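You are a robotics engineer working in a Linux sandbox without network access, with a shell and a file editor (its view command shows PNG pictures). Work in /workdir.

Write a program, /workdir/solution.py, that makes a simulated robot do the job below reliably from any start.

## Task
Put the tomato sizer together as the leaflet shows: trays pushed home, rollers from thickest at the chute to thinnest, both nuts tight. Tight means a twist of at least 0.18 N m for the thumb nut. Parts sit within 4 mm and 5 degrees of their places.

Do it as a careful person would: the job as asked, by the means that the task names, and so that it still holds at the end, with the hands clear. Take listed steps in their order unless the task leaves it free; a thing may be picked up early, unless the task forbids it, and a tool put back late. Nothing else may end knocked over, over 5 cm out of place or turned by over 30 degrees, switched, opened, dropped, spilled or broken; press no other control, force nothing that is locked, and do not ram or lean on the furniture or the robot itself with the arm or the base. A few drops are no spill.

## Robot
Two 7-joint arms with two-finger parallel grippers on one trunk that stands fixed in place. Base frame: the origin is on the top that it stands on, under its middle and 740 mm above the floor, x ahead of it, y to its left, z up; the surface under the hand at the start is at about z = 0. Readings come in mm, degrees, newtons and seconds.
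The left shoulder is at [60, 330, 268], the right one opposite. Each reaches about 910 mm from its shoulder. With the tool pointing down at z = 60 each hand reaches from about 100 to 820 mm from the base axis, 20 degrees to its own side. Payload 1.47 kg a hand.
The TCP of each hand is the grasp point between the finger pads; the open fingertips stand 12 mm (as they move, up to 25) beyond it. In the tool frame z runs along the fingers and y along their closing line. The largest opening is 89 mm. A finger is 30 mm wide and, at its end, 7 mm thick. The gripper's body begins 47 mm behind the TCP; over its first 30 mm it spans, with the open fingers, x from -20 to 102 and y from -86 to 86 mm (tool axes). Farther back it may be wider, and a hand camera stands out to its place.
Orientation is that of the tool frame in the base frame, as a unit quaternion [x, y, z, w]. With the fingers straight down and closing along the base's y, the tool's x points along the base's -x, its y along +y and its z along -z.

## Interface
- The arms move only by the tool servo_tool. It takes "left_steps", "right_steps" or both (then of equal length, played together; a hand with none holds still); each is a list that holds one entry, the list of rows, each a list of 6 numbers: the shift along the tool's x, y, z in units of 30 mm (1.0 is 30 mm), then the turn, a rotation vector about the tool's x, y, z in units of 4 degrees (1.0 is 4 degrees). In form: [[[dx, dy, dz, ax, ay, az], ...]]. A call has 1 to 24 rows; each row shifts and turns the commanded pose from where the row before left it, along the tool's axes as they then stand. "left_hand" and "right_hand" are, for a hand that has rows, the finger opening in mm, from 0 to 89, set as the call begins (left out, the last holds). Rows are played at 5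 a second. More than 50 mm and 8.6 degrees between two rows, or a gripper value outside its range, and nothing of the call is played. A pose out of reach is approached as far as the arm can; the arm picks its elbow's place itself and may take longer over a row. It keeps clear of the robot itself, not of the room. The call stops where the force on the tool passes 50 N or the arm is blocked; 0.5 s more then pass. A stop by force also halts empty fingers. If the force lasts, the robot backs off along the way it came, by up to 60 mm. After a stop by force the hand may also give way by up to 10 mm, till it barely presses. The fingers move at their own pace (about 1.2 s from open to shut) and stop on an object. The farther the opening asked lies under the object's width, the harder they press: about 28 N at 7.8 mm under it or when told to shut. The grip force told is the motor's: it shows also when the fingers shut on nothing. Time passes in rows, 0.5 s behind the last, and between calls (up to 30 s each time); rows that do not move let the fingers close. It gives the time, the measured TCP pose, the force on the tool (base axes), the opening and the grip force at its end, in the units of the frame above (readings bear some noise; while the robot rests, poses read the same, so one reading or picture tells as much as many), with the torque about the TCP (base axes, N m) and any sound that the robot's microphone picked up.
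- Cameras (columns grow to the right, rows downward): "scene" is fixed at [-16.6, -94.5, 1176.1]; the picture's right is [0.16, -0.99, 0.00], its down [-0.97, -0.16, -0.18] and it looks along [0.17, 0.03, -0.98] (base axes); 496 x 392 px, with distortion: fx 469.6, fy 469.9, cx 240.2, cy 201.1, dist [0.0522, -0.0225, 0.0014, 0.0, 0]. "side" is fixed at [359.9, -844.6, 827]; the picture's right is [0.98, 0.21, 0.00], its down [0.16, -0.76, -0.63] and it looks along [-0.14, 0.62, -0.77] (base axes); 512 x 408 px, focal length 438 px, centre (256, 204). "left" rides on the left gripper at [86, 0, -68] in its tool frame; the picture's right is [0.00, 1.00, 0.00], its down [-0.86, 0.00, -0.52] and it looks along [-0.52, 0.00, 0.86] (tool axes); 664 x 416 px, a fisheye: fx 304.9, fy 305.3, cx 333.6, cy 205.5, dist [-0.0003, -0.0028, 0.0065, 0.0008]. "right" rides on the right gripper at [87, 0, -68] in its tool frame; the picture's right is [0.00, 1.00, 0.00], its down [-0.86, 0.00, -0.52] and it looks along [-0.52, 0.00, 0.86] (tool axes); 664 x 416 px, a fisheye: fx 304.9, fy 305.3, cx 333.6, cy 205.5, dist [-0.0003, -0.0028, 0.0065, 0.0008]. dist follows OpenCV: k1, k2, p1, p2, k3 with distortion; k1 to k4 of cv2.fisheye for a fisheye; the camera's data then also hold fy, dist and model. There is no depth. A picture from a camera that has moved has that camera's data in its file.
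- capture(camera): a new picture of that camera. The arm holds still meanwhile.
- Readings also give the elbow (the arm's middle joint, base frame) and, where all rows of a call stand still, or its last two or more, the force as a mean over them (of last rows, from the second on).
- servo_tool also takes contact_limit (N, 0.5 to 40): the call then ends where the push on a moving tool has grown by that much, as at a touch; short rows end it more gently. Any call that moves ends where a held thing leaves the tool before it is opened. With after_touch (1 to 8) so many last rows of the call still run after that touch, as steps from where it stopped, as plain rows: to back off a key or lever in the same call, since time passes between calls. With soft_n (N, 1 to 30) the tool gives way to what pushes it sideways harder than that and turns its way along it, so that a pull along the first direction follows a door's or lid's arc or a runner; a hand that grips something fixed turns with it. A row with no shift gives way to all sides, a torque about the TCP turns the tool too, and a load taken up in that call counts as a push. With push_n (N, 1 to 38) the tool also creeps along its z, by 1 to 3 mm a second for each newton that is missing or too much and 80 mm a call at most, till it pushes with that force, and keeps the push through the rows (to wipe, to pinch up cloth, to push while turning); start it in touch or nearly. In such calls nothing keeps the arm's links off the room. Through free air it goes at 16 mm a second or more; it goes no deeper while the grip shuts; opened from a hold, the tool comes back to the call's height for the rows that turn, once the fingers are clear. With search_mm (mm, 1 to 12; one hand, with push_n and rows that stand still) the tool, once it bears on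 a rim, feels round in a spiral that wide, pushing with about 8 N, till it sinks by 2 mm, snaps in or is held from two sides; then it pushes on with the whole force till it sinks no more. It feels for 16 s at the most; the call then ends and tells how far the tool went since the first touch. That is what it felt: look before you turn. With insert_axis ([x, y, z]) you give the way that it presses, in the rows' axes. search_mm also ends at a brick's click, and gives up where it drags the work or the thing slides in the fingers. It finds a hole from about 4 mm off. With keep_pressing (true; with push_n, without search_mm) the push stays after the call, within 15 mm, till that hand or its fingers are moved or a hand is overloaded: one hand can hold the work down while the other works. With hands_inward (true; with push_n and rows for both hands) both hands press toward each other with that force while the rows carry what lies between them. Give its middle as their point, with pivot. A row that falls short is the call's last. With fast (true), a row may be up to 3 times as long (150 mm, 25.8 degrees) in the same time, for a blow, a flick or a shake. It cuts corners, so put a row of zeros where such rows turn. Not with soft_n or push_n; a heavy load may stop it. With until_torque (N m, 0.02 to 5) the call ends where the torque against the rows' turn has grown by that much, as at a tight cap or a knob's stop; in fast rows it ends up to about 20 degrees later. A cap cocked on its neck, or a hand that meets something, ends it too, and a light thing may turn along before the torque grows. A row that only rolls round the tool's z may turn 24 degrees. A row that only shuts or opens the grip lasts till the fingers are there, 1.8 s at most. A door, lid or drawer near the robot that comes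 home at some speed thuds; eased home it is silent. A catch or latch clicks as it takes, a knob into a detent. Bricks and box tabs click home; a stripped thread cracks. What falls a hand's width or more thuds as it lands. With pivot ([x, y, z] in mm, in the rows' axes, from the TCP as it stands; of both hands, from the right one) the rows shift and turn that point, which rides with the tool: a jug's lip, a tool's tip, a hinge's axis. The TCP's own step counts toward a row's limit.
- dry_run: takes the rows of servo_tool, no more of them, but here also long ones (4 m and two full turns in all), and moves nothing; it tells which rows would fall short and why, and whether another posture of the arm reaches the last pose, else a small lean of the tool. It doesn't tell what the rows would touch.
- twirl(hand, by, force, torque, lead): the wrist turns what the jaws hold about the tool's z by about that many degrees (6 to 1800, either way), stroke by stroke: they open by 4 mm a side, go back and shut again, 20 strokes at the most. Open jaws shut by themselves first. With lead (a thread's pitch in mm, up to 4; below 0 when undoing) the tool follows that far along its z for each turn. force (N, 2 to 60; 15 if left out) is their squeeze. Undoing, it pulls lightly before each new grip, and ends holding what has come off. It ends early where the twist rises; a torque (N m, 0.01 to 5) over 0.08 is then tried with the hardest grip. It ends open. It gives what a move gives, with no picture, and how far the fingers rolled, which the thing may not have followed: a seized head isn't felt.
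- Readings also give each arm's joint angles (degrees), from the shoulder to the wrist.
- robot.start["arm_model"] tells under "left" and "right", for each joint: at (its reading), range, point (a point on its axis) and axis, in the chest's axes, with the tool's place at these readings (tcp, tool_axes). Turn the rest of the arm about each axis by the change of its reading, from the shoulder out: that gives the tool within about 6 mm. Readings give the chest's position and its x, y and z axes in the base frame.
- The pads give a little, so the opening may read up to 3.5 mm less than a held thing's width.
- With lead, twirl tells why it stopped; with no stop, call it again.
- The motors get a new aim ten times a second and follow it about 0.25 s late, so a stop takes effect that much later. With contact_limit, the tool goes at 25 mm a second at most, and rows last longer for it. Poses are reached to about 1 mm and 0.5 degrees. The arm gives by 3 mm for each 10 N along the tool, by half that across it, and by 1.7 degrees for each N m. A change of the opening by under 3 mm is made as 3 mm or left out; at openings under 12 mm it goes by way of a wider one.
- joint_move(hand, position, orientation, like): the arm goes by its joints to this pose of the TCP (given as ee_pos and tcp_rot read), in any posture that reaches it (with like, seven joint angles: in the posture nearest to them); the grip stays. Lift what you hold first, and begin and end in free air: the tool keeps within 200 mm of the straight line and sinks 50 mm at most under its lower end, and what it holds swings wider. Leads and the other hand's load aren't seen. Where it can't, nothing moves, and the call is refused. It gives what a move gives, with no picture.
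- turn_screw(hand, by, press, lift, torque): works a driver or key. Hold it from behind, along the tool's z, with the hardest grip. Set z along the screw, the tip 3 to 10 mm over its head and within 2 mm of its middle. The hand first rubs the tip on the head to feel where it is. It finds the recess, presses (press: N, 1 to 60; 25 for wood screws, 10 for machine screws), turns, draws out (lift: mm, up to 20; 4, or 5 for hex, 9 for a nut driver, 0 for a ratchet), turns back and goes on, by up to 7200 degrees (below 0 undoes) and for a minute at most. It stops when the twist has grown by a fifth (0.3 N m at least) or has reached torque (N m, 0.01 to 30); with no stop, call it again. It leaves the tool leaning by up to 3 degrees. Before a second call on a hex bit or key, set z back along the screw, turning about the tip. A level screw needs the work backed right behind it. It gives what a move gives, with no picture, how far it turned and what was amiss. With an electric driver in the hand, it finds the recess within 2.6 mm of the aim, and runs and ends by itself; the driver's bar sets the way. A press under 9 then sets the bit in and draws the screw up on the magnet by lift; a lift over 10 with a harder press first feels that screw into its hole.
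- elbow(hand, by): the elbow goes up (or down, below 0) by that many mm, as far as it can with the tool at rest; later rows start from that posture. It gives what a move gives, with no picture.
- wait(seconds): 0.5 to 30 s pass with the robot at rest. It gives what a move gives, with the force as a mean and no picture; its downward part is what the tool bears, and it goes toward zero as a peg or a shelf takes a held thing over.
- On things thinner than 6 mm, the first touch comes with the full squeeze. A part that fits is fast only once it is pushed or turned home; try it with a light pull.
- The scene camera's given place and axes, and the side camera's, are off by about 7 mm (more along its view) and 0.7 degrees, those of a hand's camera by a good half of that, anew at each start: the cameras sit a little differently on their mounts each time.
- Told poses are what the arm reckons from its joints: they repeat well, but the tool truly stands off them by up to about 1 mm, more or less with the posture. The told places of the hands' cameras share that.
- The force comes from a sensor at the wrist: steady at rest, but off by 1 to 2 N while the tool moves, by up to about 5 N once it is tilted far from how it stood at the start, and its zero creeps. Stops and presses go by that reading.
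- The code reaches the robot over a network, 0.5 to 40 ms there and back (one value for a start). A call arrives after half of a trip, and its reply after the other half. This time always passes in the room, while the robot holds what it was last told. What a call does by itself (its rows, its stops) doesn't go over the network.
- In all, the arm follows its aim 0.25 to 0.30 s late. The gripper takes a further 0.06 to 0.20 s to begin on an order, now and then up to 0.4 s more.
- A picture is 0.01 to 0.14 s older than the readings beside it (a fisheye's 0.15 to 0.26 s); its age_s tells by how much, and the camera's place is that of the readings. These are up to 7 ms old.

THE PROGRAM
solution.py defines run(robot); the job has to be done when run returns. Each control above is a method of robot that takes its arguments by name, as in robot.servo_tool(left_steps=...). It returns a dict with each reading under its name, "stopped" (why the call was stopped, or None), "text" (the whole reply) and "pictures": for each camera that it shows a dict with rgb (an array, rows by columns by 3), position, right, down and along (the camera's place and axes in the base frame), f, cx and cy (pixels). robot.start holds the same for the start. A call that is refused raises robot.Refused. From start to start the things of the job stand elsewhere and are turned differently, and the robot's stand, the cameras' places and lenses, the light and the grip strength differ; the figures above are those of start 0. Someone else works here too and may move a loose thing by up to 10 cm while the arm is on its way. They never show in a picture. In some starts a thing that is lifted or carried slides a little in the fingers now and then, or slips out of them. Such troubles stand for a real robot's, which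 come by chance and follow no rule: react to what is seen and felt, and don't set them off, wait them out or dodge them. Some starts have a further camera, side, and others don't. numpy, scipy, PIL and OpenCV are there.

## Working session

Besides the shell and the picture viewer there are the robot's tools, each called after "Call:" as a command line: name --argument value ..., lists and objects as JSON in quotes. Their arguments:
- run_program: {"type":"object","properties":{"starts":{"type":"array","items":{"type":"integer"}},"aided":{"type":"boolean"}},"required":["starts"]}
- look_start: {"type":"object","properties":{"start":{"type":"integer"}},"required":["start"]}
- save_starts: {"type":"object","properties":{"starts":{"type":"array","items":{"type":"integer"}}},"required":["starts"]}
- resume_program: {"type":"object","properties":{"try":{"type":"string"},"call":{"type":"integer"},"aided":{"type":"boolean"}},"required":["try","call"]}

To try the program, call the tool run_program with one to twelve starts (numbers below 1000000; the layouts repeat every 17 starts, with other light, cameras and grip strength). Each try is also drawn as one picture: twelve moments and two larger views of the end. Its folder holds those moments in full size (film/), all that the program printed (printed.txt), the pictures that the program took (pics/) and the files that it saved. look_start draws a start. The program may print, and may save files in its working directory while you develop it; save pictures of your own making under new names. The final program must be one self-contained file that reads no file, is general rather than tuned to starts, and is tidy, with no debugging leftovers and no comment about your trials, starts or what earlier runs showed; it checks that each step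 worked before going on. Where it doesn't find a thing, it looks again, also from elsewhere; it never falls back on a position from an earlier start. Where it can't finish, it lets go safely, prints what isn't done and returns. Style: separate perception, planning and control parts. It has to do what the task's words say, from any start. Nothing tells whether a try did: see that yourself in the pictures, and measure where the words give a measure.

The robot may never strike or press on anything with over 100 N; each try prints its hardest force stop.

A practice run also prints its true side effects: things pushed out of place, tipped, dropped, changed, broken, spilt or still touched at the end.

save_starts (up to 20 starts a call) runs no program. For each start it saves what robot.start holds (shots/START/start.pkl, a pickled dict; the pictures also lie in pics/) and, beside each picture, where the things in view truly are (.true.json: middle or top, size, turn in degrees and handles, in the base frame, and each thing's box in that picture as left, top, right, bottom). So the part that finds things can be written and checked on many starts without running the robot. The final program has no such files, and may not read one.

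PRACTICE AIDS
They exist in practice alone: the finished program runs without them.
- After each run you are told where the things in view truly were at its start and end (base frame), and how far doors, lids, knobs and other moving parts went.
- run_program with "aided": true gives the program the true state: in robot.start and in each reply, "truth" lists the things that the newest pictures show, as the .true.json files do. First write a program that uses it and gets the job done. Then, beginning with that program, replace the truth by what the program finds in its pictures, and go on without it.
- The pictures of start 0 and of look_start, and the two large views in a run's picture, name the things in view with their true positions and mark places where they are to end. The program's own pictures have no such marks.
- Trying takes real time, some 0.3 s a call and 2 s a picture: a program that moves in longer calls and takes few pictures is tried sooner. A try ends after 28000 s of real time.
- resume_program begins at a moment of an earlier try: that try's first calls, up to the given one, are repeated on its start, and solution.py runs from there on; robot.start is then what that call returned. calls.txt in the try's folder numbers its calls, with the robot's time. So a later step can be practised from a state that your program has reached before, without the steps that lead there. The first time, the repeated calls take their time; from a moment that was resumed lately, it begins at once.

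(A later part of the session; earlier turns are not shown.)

```bash
cd /workdir; ls; ls runs | tail -5; wc -l src/*.py solution.py; cat build.sh; cat dev/hook.py | head -80
```

```text
build.sh
dev
pics
runs
shots
solution.py
src
start0
v
034_start10
034_start11
034_start15
034_start2
034_start4
   119 src/a_base.py
   323 src/b_models.py
   670 src/c_see.py
   469 src/d_plan.py
   135 src/e_arm.py
   590 src/f_job.py
  2427 solution.py
  4733 total
#!/bin/bash
cd /workdir
cat src/a_base.py src/b_models.py src/c_see.py src/d_plan.py src/e_arm.py src/f_job.py > dev/sol.py
if [ "$1" = final ]; then grep -v '# DEV$' dev/sol.py > solution.py; else cat dev/sol.py dev/hook.py > solution.py; [ -n "$1" ] && echo "_INJECT = $1" >> solution.py; fi
python -c "import sys;sys.path.insert(0,'/workdir');import solution" && wc -l solution.py


# ---- development logging (not part of the final file)
import pickle as _pickle, time as _time, traceback as _tb, sys as _sys
np.set_printoptions(precision=1, suppress=True, linewidth=220)
_run = run
_print = print


def dbg(*a):
    with open("dbg.txt", "a") as f:
        _print(*[str(x).replace("the force on the tool changed by as much as was asked; the commanded pose now lies on the row's line, as far along as the tool got", "touch") for x in a], f"#{len(_LOG._log)}", file=f)


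def print(*a):
    dbg(*a)
    _print(*[str(x)[:150] for x in a])


def note(tag, **kw):
    if "scene" in kw:
        s = kw["scene"]
        kw["scene"] = dict(sizer=s.sizer, leaflet=s.leaflet, rack=s.rack, loose=[(t.kind.name, t.pose.copy()) for t in s.loose], fitted=[(k.name, t.pose) for k, t in s.fitted.items()])
    _LOG._log.append(("note", tag, kw))


class _Log:
    def __init__(self, robot):
        self._robot, self.start, self.Refused, self._log = robot, robot.start, robot.Refused, []
        self._log.append(("start", {}, self._small(robot.start)))

    def _small(self, reply):
        reply = dict(reply)
        if reply.get("pictures"):
            reply["pictures"] = {k: {**p, "rgb": cv2.imencode(".png", p["rgb"])[1]} for k, p in reply["pictures"].items()}
        return reply

    def __getattr__(self, name):
        def call(**kw):
            try:
                reply = getattr(self._robot, name)(**kw)
            except self.Refused as e:
                self._log.append((name, kw, {"refused": str(e)}))
                print("   REFUSED", name, e)
                raise
            self._log.append((name, kw, self._small(reply)))
            return reply
        return call


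def run(robot):
    log = _Log(robot)
    globals()["_LOG"] = log
    try:
        job = Job(log)
        job.scene.upset |= set(_INJECT.get("upset", ()))
        job.run()
    except Exception:
        _tb.print_exc(file=_sys.stdout)
    finally:
        _pickle.dump(log._log, open("log.pkl", "wb"))


def where(job, kind):
    job.fixed_views()
    seen = {}
    for n, kw, r in _LOG._log[-4:]:
        for t in (r.get("truth") or []) if n == "capture" else []:
            if t["name"].split()[-1] == kind.family and (kind.family != "roller" or t["name"] == kind.name):
                seen[tuple(np.round(t["centre"], -1))] = t
    dbg("  TRUTH", kind.name, [(np.round(apply(inverse(job.scene.sizer), t["centre"])).astype(int).tolist(), round(t["tilt"])) for t in seen.values()])


_INJECT = {}
_rng = None


def inject(job, plan, route):
    """Practice only: lets the part fall somewhere on its way."""
    global _rng
```

```bash
cd /workdir; ./build.sh; rm -rf dev/src_v4; cp -r src dev/src_v4
```

```text
2427 solution.py
```

Call:
run_program --starts '[57,58,59,60,61,62,63,64,65,66,67,68]'

```text
start 57: the program ran to its end; ended at 954 s after 361 calls; force stops 0; side effects: none; picture: runs/035_start57/film.png
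truly, at the start (base frame, mm): catch tray middle [256.0, -358.0, 17.0], turned -69.0 degrees; catch tray middle [343.0, -504.0, 17.0], turned 10.0 degrees; catch tray middle [161.0, -108.0, 17.0], turned -135.0 degrees; thickest roller middle [280.0, 209.0, 30.0], turned -74.0 degrees; thick roller middle [248.0, 320.0, 30.0], turned -74.0 degrees; thin roller middle [296.0, 153.0, 30.0], turned -74.0 degrees; thinnest roller middle [264.0, 264.0, 30.0], turned -74.0 degrees; keeper bar middle [433.0, -405.0, 6.0], turned -83.0 degrees; keeper bar middle [492.0, -313.0, 6.0], turned -95.0 degrees; thumb nut middle [429.0, 163.0, 9.0], turned 133.0 degrees; thumb nut middle [395.0, 342.0, 9.0], turned 36.0 degrees; leaflet middle [629.0, -55.0, 133.0], turned -90.0 degrees; roller rack middle [272.0, 236.0, 17.0], turned -74.0 degrees
truly, at the end (base frame, mm): catch tray middle [377.0, 3.0, 21.0], turned -90.0 degrees; catch tray middle [377.0, -55.0, 21.0], turned -90.0 degrees; catch tray middle [377.0, -113.0, 21.0], turned -90.0 degrees; thickest roller middle [401.0, 29.0, 70.0], turned -90.0 degrees; thick roller middle [400.0, -27.0, 70.0], turned -90.0 degrees; thin roller middle [400.0, -83.0, 70.0], turned -90.0 degrees; thinnest roller middle [400.0, -139.0, 70.0], turned 90.0 degrees; keeper bar middle [349.0, -55.0, 84.0], turned 90.0 degrees; keeper bar middle [453.0, -55.0, 84.0], turned -90.0 degrees; thumb nut middle [348.0, -55.0, 99.0], turned 62.0 degrees; thumb nut middle [452.0, -55.0, 99.0], turned -60.0 degrees; guide roller middle [265.0, 560.0, 25.0], turned -90.0 degrees; guide roller middle [265.0, 490.0, 25.0], turned -90.0 degrees; retaining cap middle [345.0, 560.0, 8.0], turned -90.0 degrees; retaining cap middle [345.0, 490.0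, 8.0], turned -90.0 degrees; peel plate middle [425.0, 525.0, 36.0], turned -90.0 degrees
The sizer is put together.

start 58: the program ran to its end; ended at 935 s after 353 calls; force stops 0; side effects: none; picture: runs/035_start58/film.png
truly, at the start (base frame, mm): catch tray middle [314.0, -376.0, 17.0], turned -103.0 degrees; catch tray middle [227.0, -510.0, 17.0], turned -79.0 degrees; catch tray middle [159.0, -193.0, 17.0], turned 152.0 degrees; thickest roller middle [243.0, 218.0, 30.0], turned -86.0 degrees; thick roller middle [235.0, 334.0, 30.0], turned -86.0 degrees; thin roller middle [247.0, 160.0, 30.0], turned -86.0 degrees; thinnest roller middle [239.0, 276.0, 30.0], turned -86.0 degrees; keeper bar middle [419.0, -382.0, 6.0], turned -94.0 degrees; keeper bar middle [513.0, -385.0, 6.0], turned -71.0 degrees; thumb nut middle [342.0, 186.0, 9.0], turned 83.0 degrees; thumb nut middle [366.0, 336.0, 9.0], turned 87.0 degrees; leaflet middle [603.0, -33.0, 133.0], turned -87.0 degrees; roller rack middle [242.0, 246.0, 17.0], turned -86.0 degrees
truly, at the end (base frame, mm): catch tray middle [377.0, 3.0, 21.0], turned -90.0 degrees; catch tray middle [377.0, -56.0, 21.0], turned -90.0 degrees; catch tray middle [377.0, -112.0, 21.0], turned -90.0 degrees; thickest roller middle [400.0, 29.0, 70.0], turned -90.0 degrees; thick roller middle [399.0, -27.0, 70.0], turned -90.0 degrees; thin roller middle [399.0, -82.0, 70.0], turned -90.0 degrees; thinnest roller middle [399.0, -139.0, 70.0], turned 90.0 degrees; keeper bar middle [452.0, -55.0, 84.0], turned -90.0 degrees; keeper bar middle [348.0, -55.0, 84.0], turned 90.0 degrees; thumb nut middle [348.0, -55.0, 99.0], turned 11.0 degrees; thumb nut middle [452.0,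 -55.0, 99.0], turned 44.0 degrees; guide roller middle [265.0, 560.0, 25.0], turned -90.0 degrees; guide roller middle [265.0, 490.0, 25.0], turned -90.0 degrees; retaining cap middle [345.0, 490.0, 8.0], turned -90.0 degrees; peel plate middle [425.0, 525.0, 36.0], turned -90.0 degrees
The sizer is put together.

start 59: the program ran to its end; ended at 976 s after 366 calls; force stops 0; side effects: none; picture: runs/035_start59/film.png
truly, at the start (base frame, mm): catch tray middle [251.0, -298.0, 17.0], turned 91.0 degrees; catch tray middle [303.0, -431.0, 17.0], turned 81.0 degrees; catch tray middle [134.0, -46.0, 17.0], turned -144.0 degrees; thickest roller middle [336.0, 296.0, 30.0], turned -85.0 degrees; thick roller middle [326.0, 411.0, 30.0], turned -85.0 degrees; thin roller middle [341.0, 238.0, 30.0], turned -85.0 degrees; thinnest roller middle [331.0, 354.0, 30.0], turned -85.0 degrees; keeper bar middle [403.0, -318.0, 6.0], turned -92.0 degrees; keeper bar middle [547.0, -344.0, 6.0], turned 147.0 degrees; thumb nut middle [457.0, 203.0, 9.0], turned 172.0 degrees; thumb nut middle [455.0, 437.0, 9.0], turned 145.0 degrees; leaflet middle [624.0, -2.0, 133.0], turned -92.0 degrees; roller rack middle [334.0, 324.0, 17.0], turned -85.0 degrees
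truly, at the end (base frame, mm): catch tray middle [377.0, 52.0, 21.0], turned -90.0 degrees; catch tray middle [377.0, -4.0, 21.0], turned -90.0 degrees; catch tray middle [377.0, -63.0, 21.0], turned -90.0 degrees; thickest roller middle [399.0, 79.0, 70.0], turned -90.0 degrees; thick roller middle [400.0, 23.0, 70.0], turned -90.0 degrees; thin roller middle [399.0, -33.0, 70.0], turned -90.0 degrees; thinnest roller middle [400.0, -89.0, 70.0], turned -90.0 degrees; keeper bar middle [453.0, -5.0, 84.0], turned -90.0 degrees; keeper bar middle [349.0, -4.0, 84.0], turned -90.0 degrees; thumb nut middle [348.0, -5.0, 99.0], turned 76.0 degrees; thumb nut middle [452.0, -5.0, 99.0], turned 111.0 degrees; guide roller middle [265.0, 610.0, 25.0], turned -90.0 degrees; guide roller middle [265.0, 540.0, 25.0], turned -90.0 degrees; retaining cap middle [345.0, 610.0, 8.0], turned -90.0 degrees; retaining cap middle [345.0, 540.0, 8.0], turned -90.0 degrees; peel plate middle [425.0, 575.0, 36.0], turned -90.0 degrees
The sizer is put together.

start 60: the program ran to its end; ended at 996 s after 372 calls; force stops 0; side effects: none; picture: runs/035_start60/film.png
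truly, at the start (base frame, mm): catch tray middle [312.0, -436.0, 17.0], turned -118.0 degrees; catch tray middle [310.0, -572.0, 17.0], turned -103.0 degrees; catch tray middle [238.0, -189.0, 17.0], turned 29.0 degrees; thickest roller middle [206.0, 121.0, 30.0], turned -94.0 degrees; thick roller middle [213.0, 237.0, 30.0], turned -94.0 degrees; thin roller middle [203.0, 63.0, 30.0], turned -94.0 degrees; thinnest roller middle [210.0, 179.0, 30.0], turned -94.0 degrees; keeper bar middle [424.0, -502.0, 6.0], turned -92.0 degrees; keeper bar middle [567.0, -514.0, 6.0], turned -137.0 degrees; thumb nut middle [390.0, 139.0, 9.0], turned -124.0 degrees; thumb nut middle [439.0, 211.0, 9.0], turned 127.0 degrees; leaflet middle [629.0, -155.0, 133.0], turned -90.0 degrees; roller rack middle [208.0, 149.0, 17.0], turned -94.0 degrees
truly, at the end (base frame, mm): catch tray middle [377.0, -97.0, 21.0], turned -91.0 degrees; catch tray middle [377.0, -155.0, 21.0], turned -90.0 degrees; catch tray middle [377.0, -212.0, 21.0], turned -90.0 degrees; thickest roller middle [400.0, -71.0, 70.0], turned -90.0 degrees; thick roller middle [400.0, -127.0, 70.0], turned -90.0 degrees; thin roller middle [399.0, -183.0, 70.0], turned -90.0 degrees; thinnest roller middle [400.0, -240.0, 70.0], turned 90.0 degrees; keeper bar middle [451.0, -156.0, 84.0], turned 90.0 degrees; keeper bar middle [348.0, -155.0, 84.0], turned -90.0 degrees; thumb nut middle [452.0, -155.0, 99.0], turned 23.0 degrees; thumb nut middle [348.0, -155.0, 99.0], turned 102.0 degrees; guide roller middle [265.0, 460.0, 25.0], turned -90.0 degrees; hub flange middle [280.0, 875.0, 25.0], turned -90.0 degrees; guide roller middle [265.0, 390.0, 25.0], turned -90.0 degrees; retaining cap middle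 [345.0, 460.0, 8.0], turned -90.0 degrees
Trying again: the fingers didn't close on the keeper bar.
The sizer is put together.

start 61: the program ran to its end; ended at 847 s after 324 calls; force stops 0; side effects: none; picture: runs/035_start61/film.png
truly, at the start (base frame, mm): catch tray middle [354.0, -751.0, 17.0], turned 93.0 degrees; catch tray middle [192.0, -828.0, 17.0], turned -62.0 degrees; catch tray middle [192.0, -560.0, 17.0], turned -73.0 degrees; thickest roller middle [210.0, -159.0, 30.0], turned -77.0 degrees; thick roller middle [185.0, -46.0, 30.0], turned -77.0 degrees; thin roller middle [223.0, -216.0, 30.0], turned -77.0 degrees; thinnest roller middle [198.0, -103.0, 30.0], turned -77.0 degrees; keeper bar middle [501.0, -768.0, 6.0], turned -89.0 degrees; keeper bar middle [460.0, -761.0, 6.0], turned -88.0 degrees; thumb nut middle [467.0, -205.0, 9.0], turned -90.0 degrees; thumb nut middle [511.0, -132.0, 9.0], turned -165.0 degrees; peel plate middle [425.0, 125.0, 36.0], turned -90.0 degrees; retaining cap middle [345.0, 90.0, 8.0], turned -90.0 degrees; guide roller middle [265.0, 90.0, 25.0], turned -90.0 degrees; plate stand middle [425.0, 125.0, 8.0], turned -90.0 degrees; retaining cap middle [345.0, 160.0, 8.0], turned -90.0 degrees
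truly, at the end (base frame, mm): catch tray middle [377.0, -397.0, 21.0], turned -90.0 degrees; catch tray middle [377.0, -456.0, 21.0], turned -90.0 degrees; catch tray middle [377.0, -512.0, 21.0], turned -90.0 degrees; thickest roller middle [400.0, -371.0, 70.0], turned -90.0 degrees; thick roller middle [399.0, -426.0, 70.0], turned -90.0 degrees; thin roller middle [400.0, -483.0, 70.0], turned -90.0 degrees; thinnest roller middle [400.0, -539.0, 70.0], turned -90.0 degrees; keeper bar middle [348.0, -456.0, 84.0], turned -90.0 degrees; keeper bar middle [451.0, -455.0, 84.0], turned -90.0 degrees; thumb nut middle [452.0, -455.0, 99.0], turned -135.0 degrees; thumb nut middle [348.0, -455.0, 99.0], turned 99.0 degrees; hub flange middle [280.0, 575.0, 25.0], turned -90.0 degrees; cover flange middle [420.0, 575.0, 9.0], turned -90.0 degrees
The sizer is put together.

start 62: the program ran to its end; ended at 1023 s after 375 calls; force stops 0; side effects: none; picture: runs/035_start62/film.png
truly, at the start (base frame, mm): catch tray middle [219.0, -307.0, 17.0], turned 46.0 degrees; catch tray middle [211.0, -471.0, 17.0], turned 62.0 degrees; catch tray middle [85.0, -104.0, 17.0], turned -103.0 degrees; thickest roller middle [176.0, 121.0, 30.0], turned -109.0 degrees; thick roller middle [215.0, 231.0, 30.0], turned -109.0 degrees; thin roller middle [157.0, 67.0, 30.0], turned -109.0 degrees; thinnest roller middle [195.0, 176.0, 30.0], turned -109.0 degrees; keeper bar middle [382.0, -380.0, 6.0], turned -104.0 degrees; keeper bar middle [471.0, -368.0, 6.0], turned 86.0 degrees; thumb nut middle [368.0, 318.0, 9.0], turned 98.0 degrees; thumb nut middle [406.0, 226.0, 9.0], turned -90.0 degrees; leaflet middle [546.0, 11.0, 133.0],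 turned -92.0 degrees; roller rack middle [186.0, 148.0, 17.0], turned -109.0 degrees
truly, at the end (base frame, mm): catch tray middle [327.0, 3.0, 21.0], turned -89.0 degrees; catch tray middle [327.0, -55.0, 21.0], turned -90.0 degrees; catch tray middle [327.0, -113.0, 21.0], turned -90.0 degrees; thickest roller middle [350.0, 29.0, 70.0], turned -90.0 degrees; thick roller middle [350.0, -27.0, 70.0], turned -90.0 degrees; thin roller middle [351.0, -83.0, 70.0], turned -90.0 degrees; thinnest roller middle [350.0, -139.0, 70.0], turned -90.0 degrees; keeper bar middle [402.0, -54.0, 84.0], turned -90.0 degrees; keeper bar middle [299.0, -55.0, 84.0], turned 90.0 degrees; thumb nut middle [298.0, -55.0, 99.0], turned 9.0 degrees; thumb nut middle [402.0, -55.0, 99.0], turned -164.0 degrees; guide roller middle [215.0, 560.0, 25.0], turned -90.0 degrees; guide roller middle [215.0, 490.0, 25.0], turned -90.0 degrees; retaining cap middle [295.0, 560.0, 8.0], turned -90.0 degrees; retaining cap middle [295.0, 490.0, 8.0], turned -90.0 degrees; peel plate middle [375.0, 525.0, 36.0], turned -90.0 degrees
Trying again: the fingers don't get down to the green tray.
The sizer is put together.

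start 63: the program ran to its end; ended at 836 s after 320 calls; force stops 0; side effects: none; picture: runs/035_start63/film.png
truly, at the start (base frame, mm): catch tray middle [117.0, -714.0, 17.0], turned -162.0 degrees; catch tray middle [342.0, -869.0, 17.0], turned -139.0 degrees; catch tray middle [253.0, -640.0, 17.0], turned 91.0 degrees; thickest roller middle [259.0, -147.0, 30.0], turned -55.0 degrees; thick roller middle [193.0, -51.0, 30.0], turned -55.0 degrees; thin roller middle [292.0, -194.0, 30.0], turned -55.0 degrees; thinnest roller middle [226.0, -99.0, 30.0], turned -55.0 degrees; keeper bar middle [569.0, -777.0, 6.0], turned 111.0 degrees; keeper bar middle [463.0, -767.0, 6.0], turned -75.0 degrees; thumb nut middle [412.0, -209.0, 9.0], turned -140.0 degrees; thumb nut middle [568.0, -111.0, 9.0], turned 41.0 degrees; peel plate middle [425.0, 125.0, 36.0], turned -90.0 degrees; plate stand middle [425.0, 125.0, 8.0], turned -90.0 degrees; leaflet middle [609.0, -390.0, 133.0], turned -95.0 degrees; retaining cap middle [345.0, 90.0, 8.0], turned -90.0 degrees; guide roller middle [265.0, 90.0, 25.0], turned -90.0 degrees
truly, at the end (base frame, mm): catch tray middle [377.0, -397.0, 21.0], turned -90.0 degrees; catch tray middle [377.0, -454.0, 21.0], turned -90.0 degrees; catch tray middle [377.0, -513.0, 21.0], turned -90.0 degrees; thickest roller middle [401.0, -371.0, 70.0], turned -90.0 degrees; thick roller middle [399.0, -427.0, 70.0], turned -90.0 degrees; thin roller middle [399.0, -483.0, 70.0], turned -90.0 degrees; thinnest roller middle [400.0, -539.0, 70.0], turned -90.0 degrees; keeper bar middle [348.0, -455.0, 84.0], turned 90.0 degrees; keeper bar middle [452.0, -455.0, 84.0], turned -90.0 degrees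; thumb nut middle [348.0, -455.0, 99.0], turned 138.0 degrees; thumb nut middle [452.0, -455.0, 99.0], turned -1.0 degrees; hub flange middle [280.0, 575.0, 25.0], turned -90.0 degrees; cover flange middle [420.0, 575.0, 9.0], turned -90.0 degrees
The sizer is put together.

start 64: the program ran to its end; ended at 978 s after 380 calls; force stops 0; side effects: none; picture: runs/035_start64/film.png
truly, at the start (base frame, mm): catch tray middle [232.0, -315.0, 17.0], turned 86.0 degrees; catch tray middle [283.0, -450.0, 17.0], turned 77.0 degrees; catch tray middle [206.0, -208.0, 17.0], turned 111.0 degrees; thickest roller middle [382.0, 280.0, 30.0], turned -77.0 degrees; thick roller middle [355.0, 393.0, 30.0], turned -77.0 degrees; thin roller middle [396.0, 224.0, 30.0], turned -77.0 degrees; thinnest roller middle [369.0, 337.0, 30.0], turned -77.0 degrees; keeper bar middle [410.0, -360.0, 6.0], turned -90.0 degrees; keeper bar middle [576.0, -394.0, 6.0], turned -134.0 degrees; thumb nut middle [547.0, 206.0, 9.0], turned -57.0 degrees; thumb nut middle [609.0, 234.0, 9.0], turned -99.0 degrees; roller rack middle [376.0, 308.0, 17.0], turned -77.0 degrees; leaflet middle [598.0, -59.0, 133.0], turned -99.0 degrees; retaining cap middle [345.0, 490.0, 8.0], turned -90.0 degrees; peel plate middle [425.0, 525.0, 36.0], turned -90.0 degrees
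truly, at the end (base frame, mm): catch tray middle [377.0, 3.0, 21.0], turned -90.0 degrees; catch tray middle [377.0, -56.0, 21.0], turned -90.0 degrees; catch tray middle [377.0, -114.0, 21.0], turned -90.0 degrees; thickest roller middle [400.0, 29.0, 70.0], turned -90.0 degrees; thick roller middle [401.0, -27.0, 70.0], turned -90.0 degrees; thin roller middle [400.0, -84.0, 70.0], turned -90.0 degrees; thinnest roller middle [399.0, -138.0, 70.0], turned -90.0 degrees; keeper bar middle [452.0, -55.0, 84.0], turned -90.0 degrees; keeper bar middle [348.0, -55.0, 84.0], turned -90.0 degrees; thumb nut middle [348.0, -55.0, 99.0], turned -129.0 degrees; thumb nut middle [452.0, -55.0, 99.0], turned -126.0 degrees; guide roller middle [265.0, 560.0, 25.0], turned -90.0 degrees; guide roller middle [265.0, 490.0, 25.0], turned -90.0 degrees; retaining cap middle [345.0, 560.0, 8.0], turned -90.0 degrees; retaining cap middle [345.0, 490.0, 8.0], turned -90.0 degrees; peel plate middle [425.0, 525.0, 36.0], turned -90.0 degrees
Trying again: the part slipped out of the left hand.
The sizer is put together.

start 65: the program ran to its end; ended at 1018 s after 380 calls; force stops 0; side effects: none; picture: runs/035_start65/film.png
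truly, at the start (base frame, mm): catch tray middle [187.0, -518.0, 17.0], turned -95.0 degrees; catch tray middle [236.0, -699.0, 17.0], turned 57.0 degrees; catch tray middle [219.0, -309.0, 17.0], turned -164.0 degrees; thickest roller middle [182.0, -89.0, 30.0], turned -97.0 degrees; thick roller middle [197.0, 26.0, 30.0], turned -97.0 degrees; thin roller middle [174.0, -146.0, 30.0], turned -97.0 degrees; thinnest roller middle [189.0, -31.0, 30.0], turned -97.0 degrees; keeper bar middle [400.0, -573.0, 6.0], turned -90.0 degrees; keeper bar middle [588.0, -604.0, 6.0], turned -145.0 degrees; thumb nut middle [481.0, 55.0, 9.0], turned 147.0 degrees; thumb nut middle [350.0, 90.0, 9.0], turned 14.0 degrees; roller rack middle [186.0, -61.0, 17.0], turned -97.0 degrees; leaflet middle [621.0, -261.0, 133.0], turned -89.0 degrees
truly, at the end (base frame, mm): catch tray middle [377.0, -197.0, 21.0], turned -90.0 degrees; catch tray middle [377.0, -256.0, 21.0], turned -90.0 degrees; catch tray middle [377.0, -313.0, 21.0], turned -90.0 degrees; thickest roller middle [401.0, -171.0, 70.0], turned -90.0 degrees; thick roller middle [401.0, -228.0, 70.0], turned -90.0 degrees; thin roller middle [400.0, -284.0, 70.0], turned -90.0 degrees; thinnest roller middle [400.0, -340.0, 70.0], turned -90.0 degrees; keeper bar middle [452.0, -255.0, 84.0], turned 90.0 degrees; keeper bar middle [348.0, -255.0, 84.0], turned -90.0 degrees; thumb nut middle [452.0, -255.0, 99.0], turned 59.0 degrees; thumb nut middle [348.0, -255.0, 99.0], turned -35.0 degrees; hub flange middle [280.0, 775.0, 25.0], turned -90.0 degrees; guide roller middle [265.0, 360.0, 25.0], turned -90.0 degrees; cover flange middle [420.0, 775.0, 9.0], turned -90.0 degrees
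Trying again: the tray doesn't go into its bay.
The sizer is put together.

start 66: the program ran to its end; ended at 1133 s after 429 calls; force stops 0; side effects: none; picture: runs/035_start66/film.png
truly, at the start (base frame, mm): catch tray middle [247.0, -462.0, 17.0], turned -99.0 degrees; catch tray middle [281.0, -569.0, 17.0], turned -95.0 degrees; catch tray middle [218.0, -332.0, 17.0], turned -117.0 degrees; thickest roller middle [254.0, 141.0, 30.0], turned -60.0 degrees; thick roller middle [196.0, 242.0, 30.0], turned -60.0 degrees; thin roller middle [283.0, 91.0, 30.0], turned -60.0 degrees; thinnest roller middle [225.0, 192.0, 30.0], turned -60.0 degrees; keeper bar middle [444.0, -505.0, 6.0], turned -88.0 degrees; keeper bar middle [486.0, -289.0, 6.0], turned -90.0 degrees; thumb nut middle [448.0, 130.0, 9.0], turned 54.0 degrees; thumb nut middle [540.0, 132.0, 9.0], turned 142.0 degrees; roller rack middle [240.0, 166.0, 17.0], turned -60.0 degrees
truly, at the end (base frame, mm): catch tray middle [377.0, -98.0, 21.0], turned -90.0 degrees; catch tray middle [377.0, -155.0, 21.0], turned -90.0 degrees; catch tray middle [377.0, -213.0, 21.0], turned -90.0 degrees; thickest roller middle [400.0, -70.0, 70.0], turned -90.0 degrees; thick roller middle [399.0, -127.0, 70.0], turned 90.0 degrees; thin roller middle [401.0, -184.0, 70.0], turned 90.0 degrees; thinnest roller middle [400.0, -240.0, 70.0], turned 90.0 degrees; keeper bar middle [453.0, -154.0, 84.0], turned 90.0 degrees; keeper bar middle [348.0, -154.0, 84.0], turned 90.0 degrees; thumb nut middle [452.0, -155.0, 99.0], turned -15.0 degrees; thumb nut middle [348.0, -155.0, 99.0], turned 34.0 degrees; guide roller middle [265.0, 460.0, 25.0], turned -90.0 degrees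; hub flange middle [280.0, 875.0, 25.0], turned -90.0 degrees; guide roller middle [265.0, 390.0, 25.0], turned -90.0 degrees; retaining cap middle [345.0, 460.0, 8.0], turned -90.0 degrees
Trying again: the part slipped out of the left hand.
The sizer is put together.

start 67: the program ran to its end; ended at 1052 s after 408 calls; force stops 0; side effects: none; picture: runs/035_start67/film.png
truly, at the start (base frame, mm): catch tray middle [207.0, -370.0, 17.0], turned -71.0 degrees; catch tray middle [104.0, -479.0, 17.0], turned -103.0 degrees; catch tray middle [130.0, -179.0, 17.0], turned -152.0 degrees; thickest roller middle [232.0, 206.0, 30.0], turned -120.0 degrees; thick roller middle [291.0, 306.0, 30.0], turned -120.0 degrees; thin roller middle [203.0, 156.0, 30.0], turned -120.0 degrees; thinnest roller middle [262.0, 256.0, 30.0], turned -120.0 degrees; keeper bar middle [337.0, -446.0, 6.0], turned -90.0 degrees; keeper bar middle [466.0, -488.0, 6.0], turned 36.0 degrees; thumb nut middle [387.0, 122.0, 9.0], turned 12.0 degrees; thumb nut middle [558.0, 194.0, 9.0], turned -98.0 degrees; leaflet middle [567.0, -126.0, 133.0], turned -89.0 degrees; roller rack middle [247.0, 231.0, 17.0], turned -120.0 degrees
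truly, at the end (base frame, mm): catch tray middle [327.0, -48.0, 21.0], turned -90.0 degrees; catch tray middle [327.0, -106.0, 21.0], turned -90.0 degrees; catch tray middle [327.0, -163.0, 21.0], turned -90.0 degrees; thickest roller middle [349.0, -22.0, 70.0], turned -90.0 degrees; thick roller middle [350.0, -77.0, 70.0], turned -90.0 degrees; thin roller middle [350.0, -133.0, 70.0], turned -90.0 degrees; thinnest roller middle [351.0, -190.0, 70.0], turned -90.0 degrees; keeper bar middle [298.0, -106.0, 84.0], turned 90.0 degrees; keeper bar middle [402.0, -105.0, 84.0], turned 90.0 degrees; thumb nut middle [298.0, -105.0, 99.0], turned 63.0 degrees; thumb nut middle [402.0, -105.0, 99.0], turned -113.0 degrees; guide roller middle [215.0, 510.0, 25.0], turned -90.0 degrees; guide roller middle [215.0, 440.0, 25.0], turned -90.0 degrees; retaining cap middle [295.0, 510.0, 8.0], turned -90.0 degrees; retaining cap middle [295.0, 440.0, 8.0], turned -90.0 degrees; peel plate middle [375.0, 475.0, 36.0], turned -90.0 degrees
Trying again: the tray doesn't go into its bay.
The sizer is put together.

start 68: the program ran to its end; ended at 1103 s after 407 calls; force stops 0; side effects: none; picture: runs/035_start68/film.png
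truly, at the start (base frame, mm): catch tray middle [262.0, -387.0, 17.0], turned -93.0 degrees; catch tray middle [179.0, -525.0, 17.0], turned -21.0 degrees; catch tray middle [118.0, -190.0, 17.0], turned 42.0 degrees; thickest roller middle [286.0, 252.0, 30.0], turned -117.0 degrees; thick roller middle [338.0, 355.0, 30.0], turned -117.0 degrees; thin roller middle [259.0, 200.0, 30.0], turned -117.0 degrees; thinnest roller middle [312.0, 304.0, 30.0], turned -117.0 degrees; keeper bar middle [366.0, -418.0, 6.0], turned -92.0 degrees; keeper bar middle [420.0, -410.0, 6.0], turned -89.0 degrees; thumb nut middle [395.0, 95.0, 9.0], turned 100.0 degrees; thumb nut middle [475.0, 181.0, 9.0], turned 122.0 degrees; roller rack middle [299.0, 277.0, 17.0], turned -117.0 degrees; leaflet middle [579.0, -105.0, 133.0], turned -90.0 degrees; retaining cap middle [295.0, 440.0, 8.0], turned -90.0 degrees; peel plate middle [375.0, 475.0, 36.0], turned -90.0 degrees; guide roller middle [215.0, 440.0, 25.0], turned -90.0 degrees
truly, at the end (base frame, mm): catch tray middle [327.0, -48.0, 21.0], turned -90.0 degrees; catch tray middle [327.0, -105.0, 21.0], turned -90.0 degrees; catch tray middle [327.0, -163.0, 21.0], turned -90.0 degrees; thickest roller middle [351.0, -21.0, 70.0], turned -90.0 degrees; thick roller middle [351.0, -77.0, 70.0], turned -90.0 degrees; thin roller middle [350.0, -133.0, 70.0], turned -90.0 degrees; thinnest roller middle [350.0, -189.0, 70.0], turned -90.0 degrees; keeper bar middle [298.0, -105.0, 84.0], turned 90.0 degrees; keeper bar middle [402.0, -105.0, 84.0], turned 90.0 degrees; thumb nut middle [298.0, -105.0, 99.0], turned 87.0 degrees; thumb nut middle [402.0, -105.0, 99.0], turned 113.0 degrees; guide roller middle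 [215.0, 510.0, 25.0], turned -90.0 degrees; guide roller middle [215.0, 440.0, 25.0], turned -90.0 degrees; retaining cap middle [295.0, 510.0, 8.0], turned -90.0 degrees; retaining cap middle [295.0, 440.0, 8.0], turned -90.0 degrees; peel plate middle [375.0, 475.0, 36.0], turned -90.0 degrees
The sizer is put together.
```

```bash
cd /workdir; for s in 65 67; do echo == $s; grep -n -B8 -A10 "Trying again" runs/035_start$s/dbg.txt | cut -c1-220; done
```

```text
== 65
16-  hold [-0.9 -0.   0.1 -0.1  0.  -0.2] 0.92 0.56 #99
17-  hold [-0.5 -0.1  0.1  0.  -0.   0.1] 1.0 0.69 #105
18-  tray height -0.8 #108
19-  tray blocked [-3.9  0.2  2.2 -0.1  0.3 -0.2] [-0.6  1.   0. ] #110
20-  tray blocked [-4.4 -0.8  2.1 -0.1  0.   0. ] [-1.   0.9  0.2] #113
21-  tray blocked [-4.7  0.2  2.2  0.1 -0.2 -0.2] [-2.   2.5  1. ] #116
22-  tray blocked [-4.4 -0.3  1.4 -0.2 -0.1 -0.1] [-2.1  0.6  0.8] #119
23-  tray blocked [-4.4 -0.1  2.5  0.2 -0.1  0.1] [-1.1  0.6  1.4] #122
24:Trying again: the tray doesn't go into its bay. #123
25-  try right yellow tray [ 424.  -63.   37. -150.   -0.   10.] [206.  21.  53. -21.  -0.  10.] 68.0 True True #135
26-PLAN yellow tray right 309.2 #136
27-  refit yellow tray [ 0.4 -1.3  0.   0.   0.  -0.1] 0.93 1.0 #138
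28-  hold [ 0.8 -0.  -0.4 -0.  -0.   0.1] 0.95 0.78 #143
29-  hold [-0.7  0.2  1.1  0.  -1.3 -0. ] 0.97 0.39 #150
30-  tray height 0.6 #153
31-  push try right 26 [ 203.   22.   44. -202.   -0.   -0.] True #158
32-  push 0.9 [-1.8  0.2 -0.2] stopped in row 11 (right hand): touch #163
33-  confirm yellow tray [-0.8  0.4  1.8 -0.   0.3  0.2] 2.2 0.96 0.84 #167
34-  try right red tray [ 260.  -52.   37. -128.   -0.  -10.] [ 204.    5.   53. -185.   -0.  -10.] 68.0 True True #168
== 67
16-  hold [-1.  -0.1 -0.4  0.   0.   0.1] 0.94 0.64 #101
17-  hold [-0.6 -0.  -0.6 -0.   0.6 -0. ] 0.96 0.88 #108
18-  tray height 0.2 #111
19-  tray blocked [-2.6  0.1  0.1 -0.   0.3 -0.5] [-1.3  0.4  1. ] #113
20-  tray blocked [-2.8 -1.   0.3  0.1  0.1  0.1] [-2.5 -0.6  3. ] #116
21-  tray blocked [-3.   1.   0.  -0.  -0.1 -0.5] [-2.6  0.6  3.8] #119
22-  tray blocked [-2.9  0.4 -0.3 -0.2 -0.1  0.2] [-1.3  0.7 -0.9] #122
23-  tray blocked [-2.4  0.1  0.5  0.   0.3  0.2] [-2.4  0.   2. ] #125
24:Trying again: the tray doesn't go into its bay. #126
25-  review green tray [ 0.2 -1.  -1.7  0.3 -0.2 -0.1] 2.2 0.78 1.0 #152
26-  try right yellow tray [ 241.  -63.   38. -297.   -0.   -0.] [270.  56.  54. -56.  -0.  -0.] 68.0 True True #153
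27-PLAN yellow tray right 296.8 #154
28-  refit yellow tray [ 0.4 -0.4  0.  -0.  -0.   0.1] 0.99 1.0 #156
29-  hold [-0.4  0.1  0.8  0.   0.   0.1] 0.93 0.57 #161
30-  hold [-0.4  0.   1.4  0.  -1.3 -0. ] 0.97 0.73 #169
31-  tray height 0.4 #172
32-  push try right 26 [ 261.   60.   42. -239.   -0.   12.] True #177
33-  push -0.4 [-10.2   2.6   3.8] None #182
34-  confirm yellow tray [ 0.8 -0.1  1.4  0.  -0.1 -0. ] 1.7 0.98 0.71 #186
```

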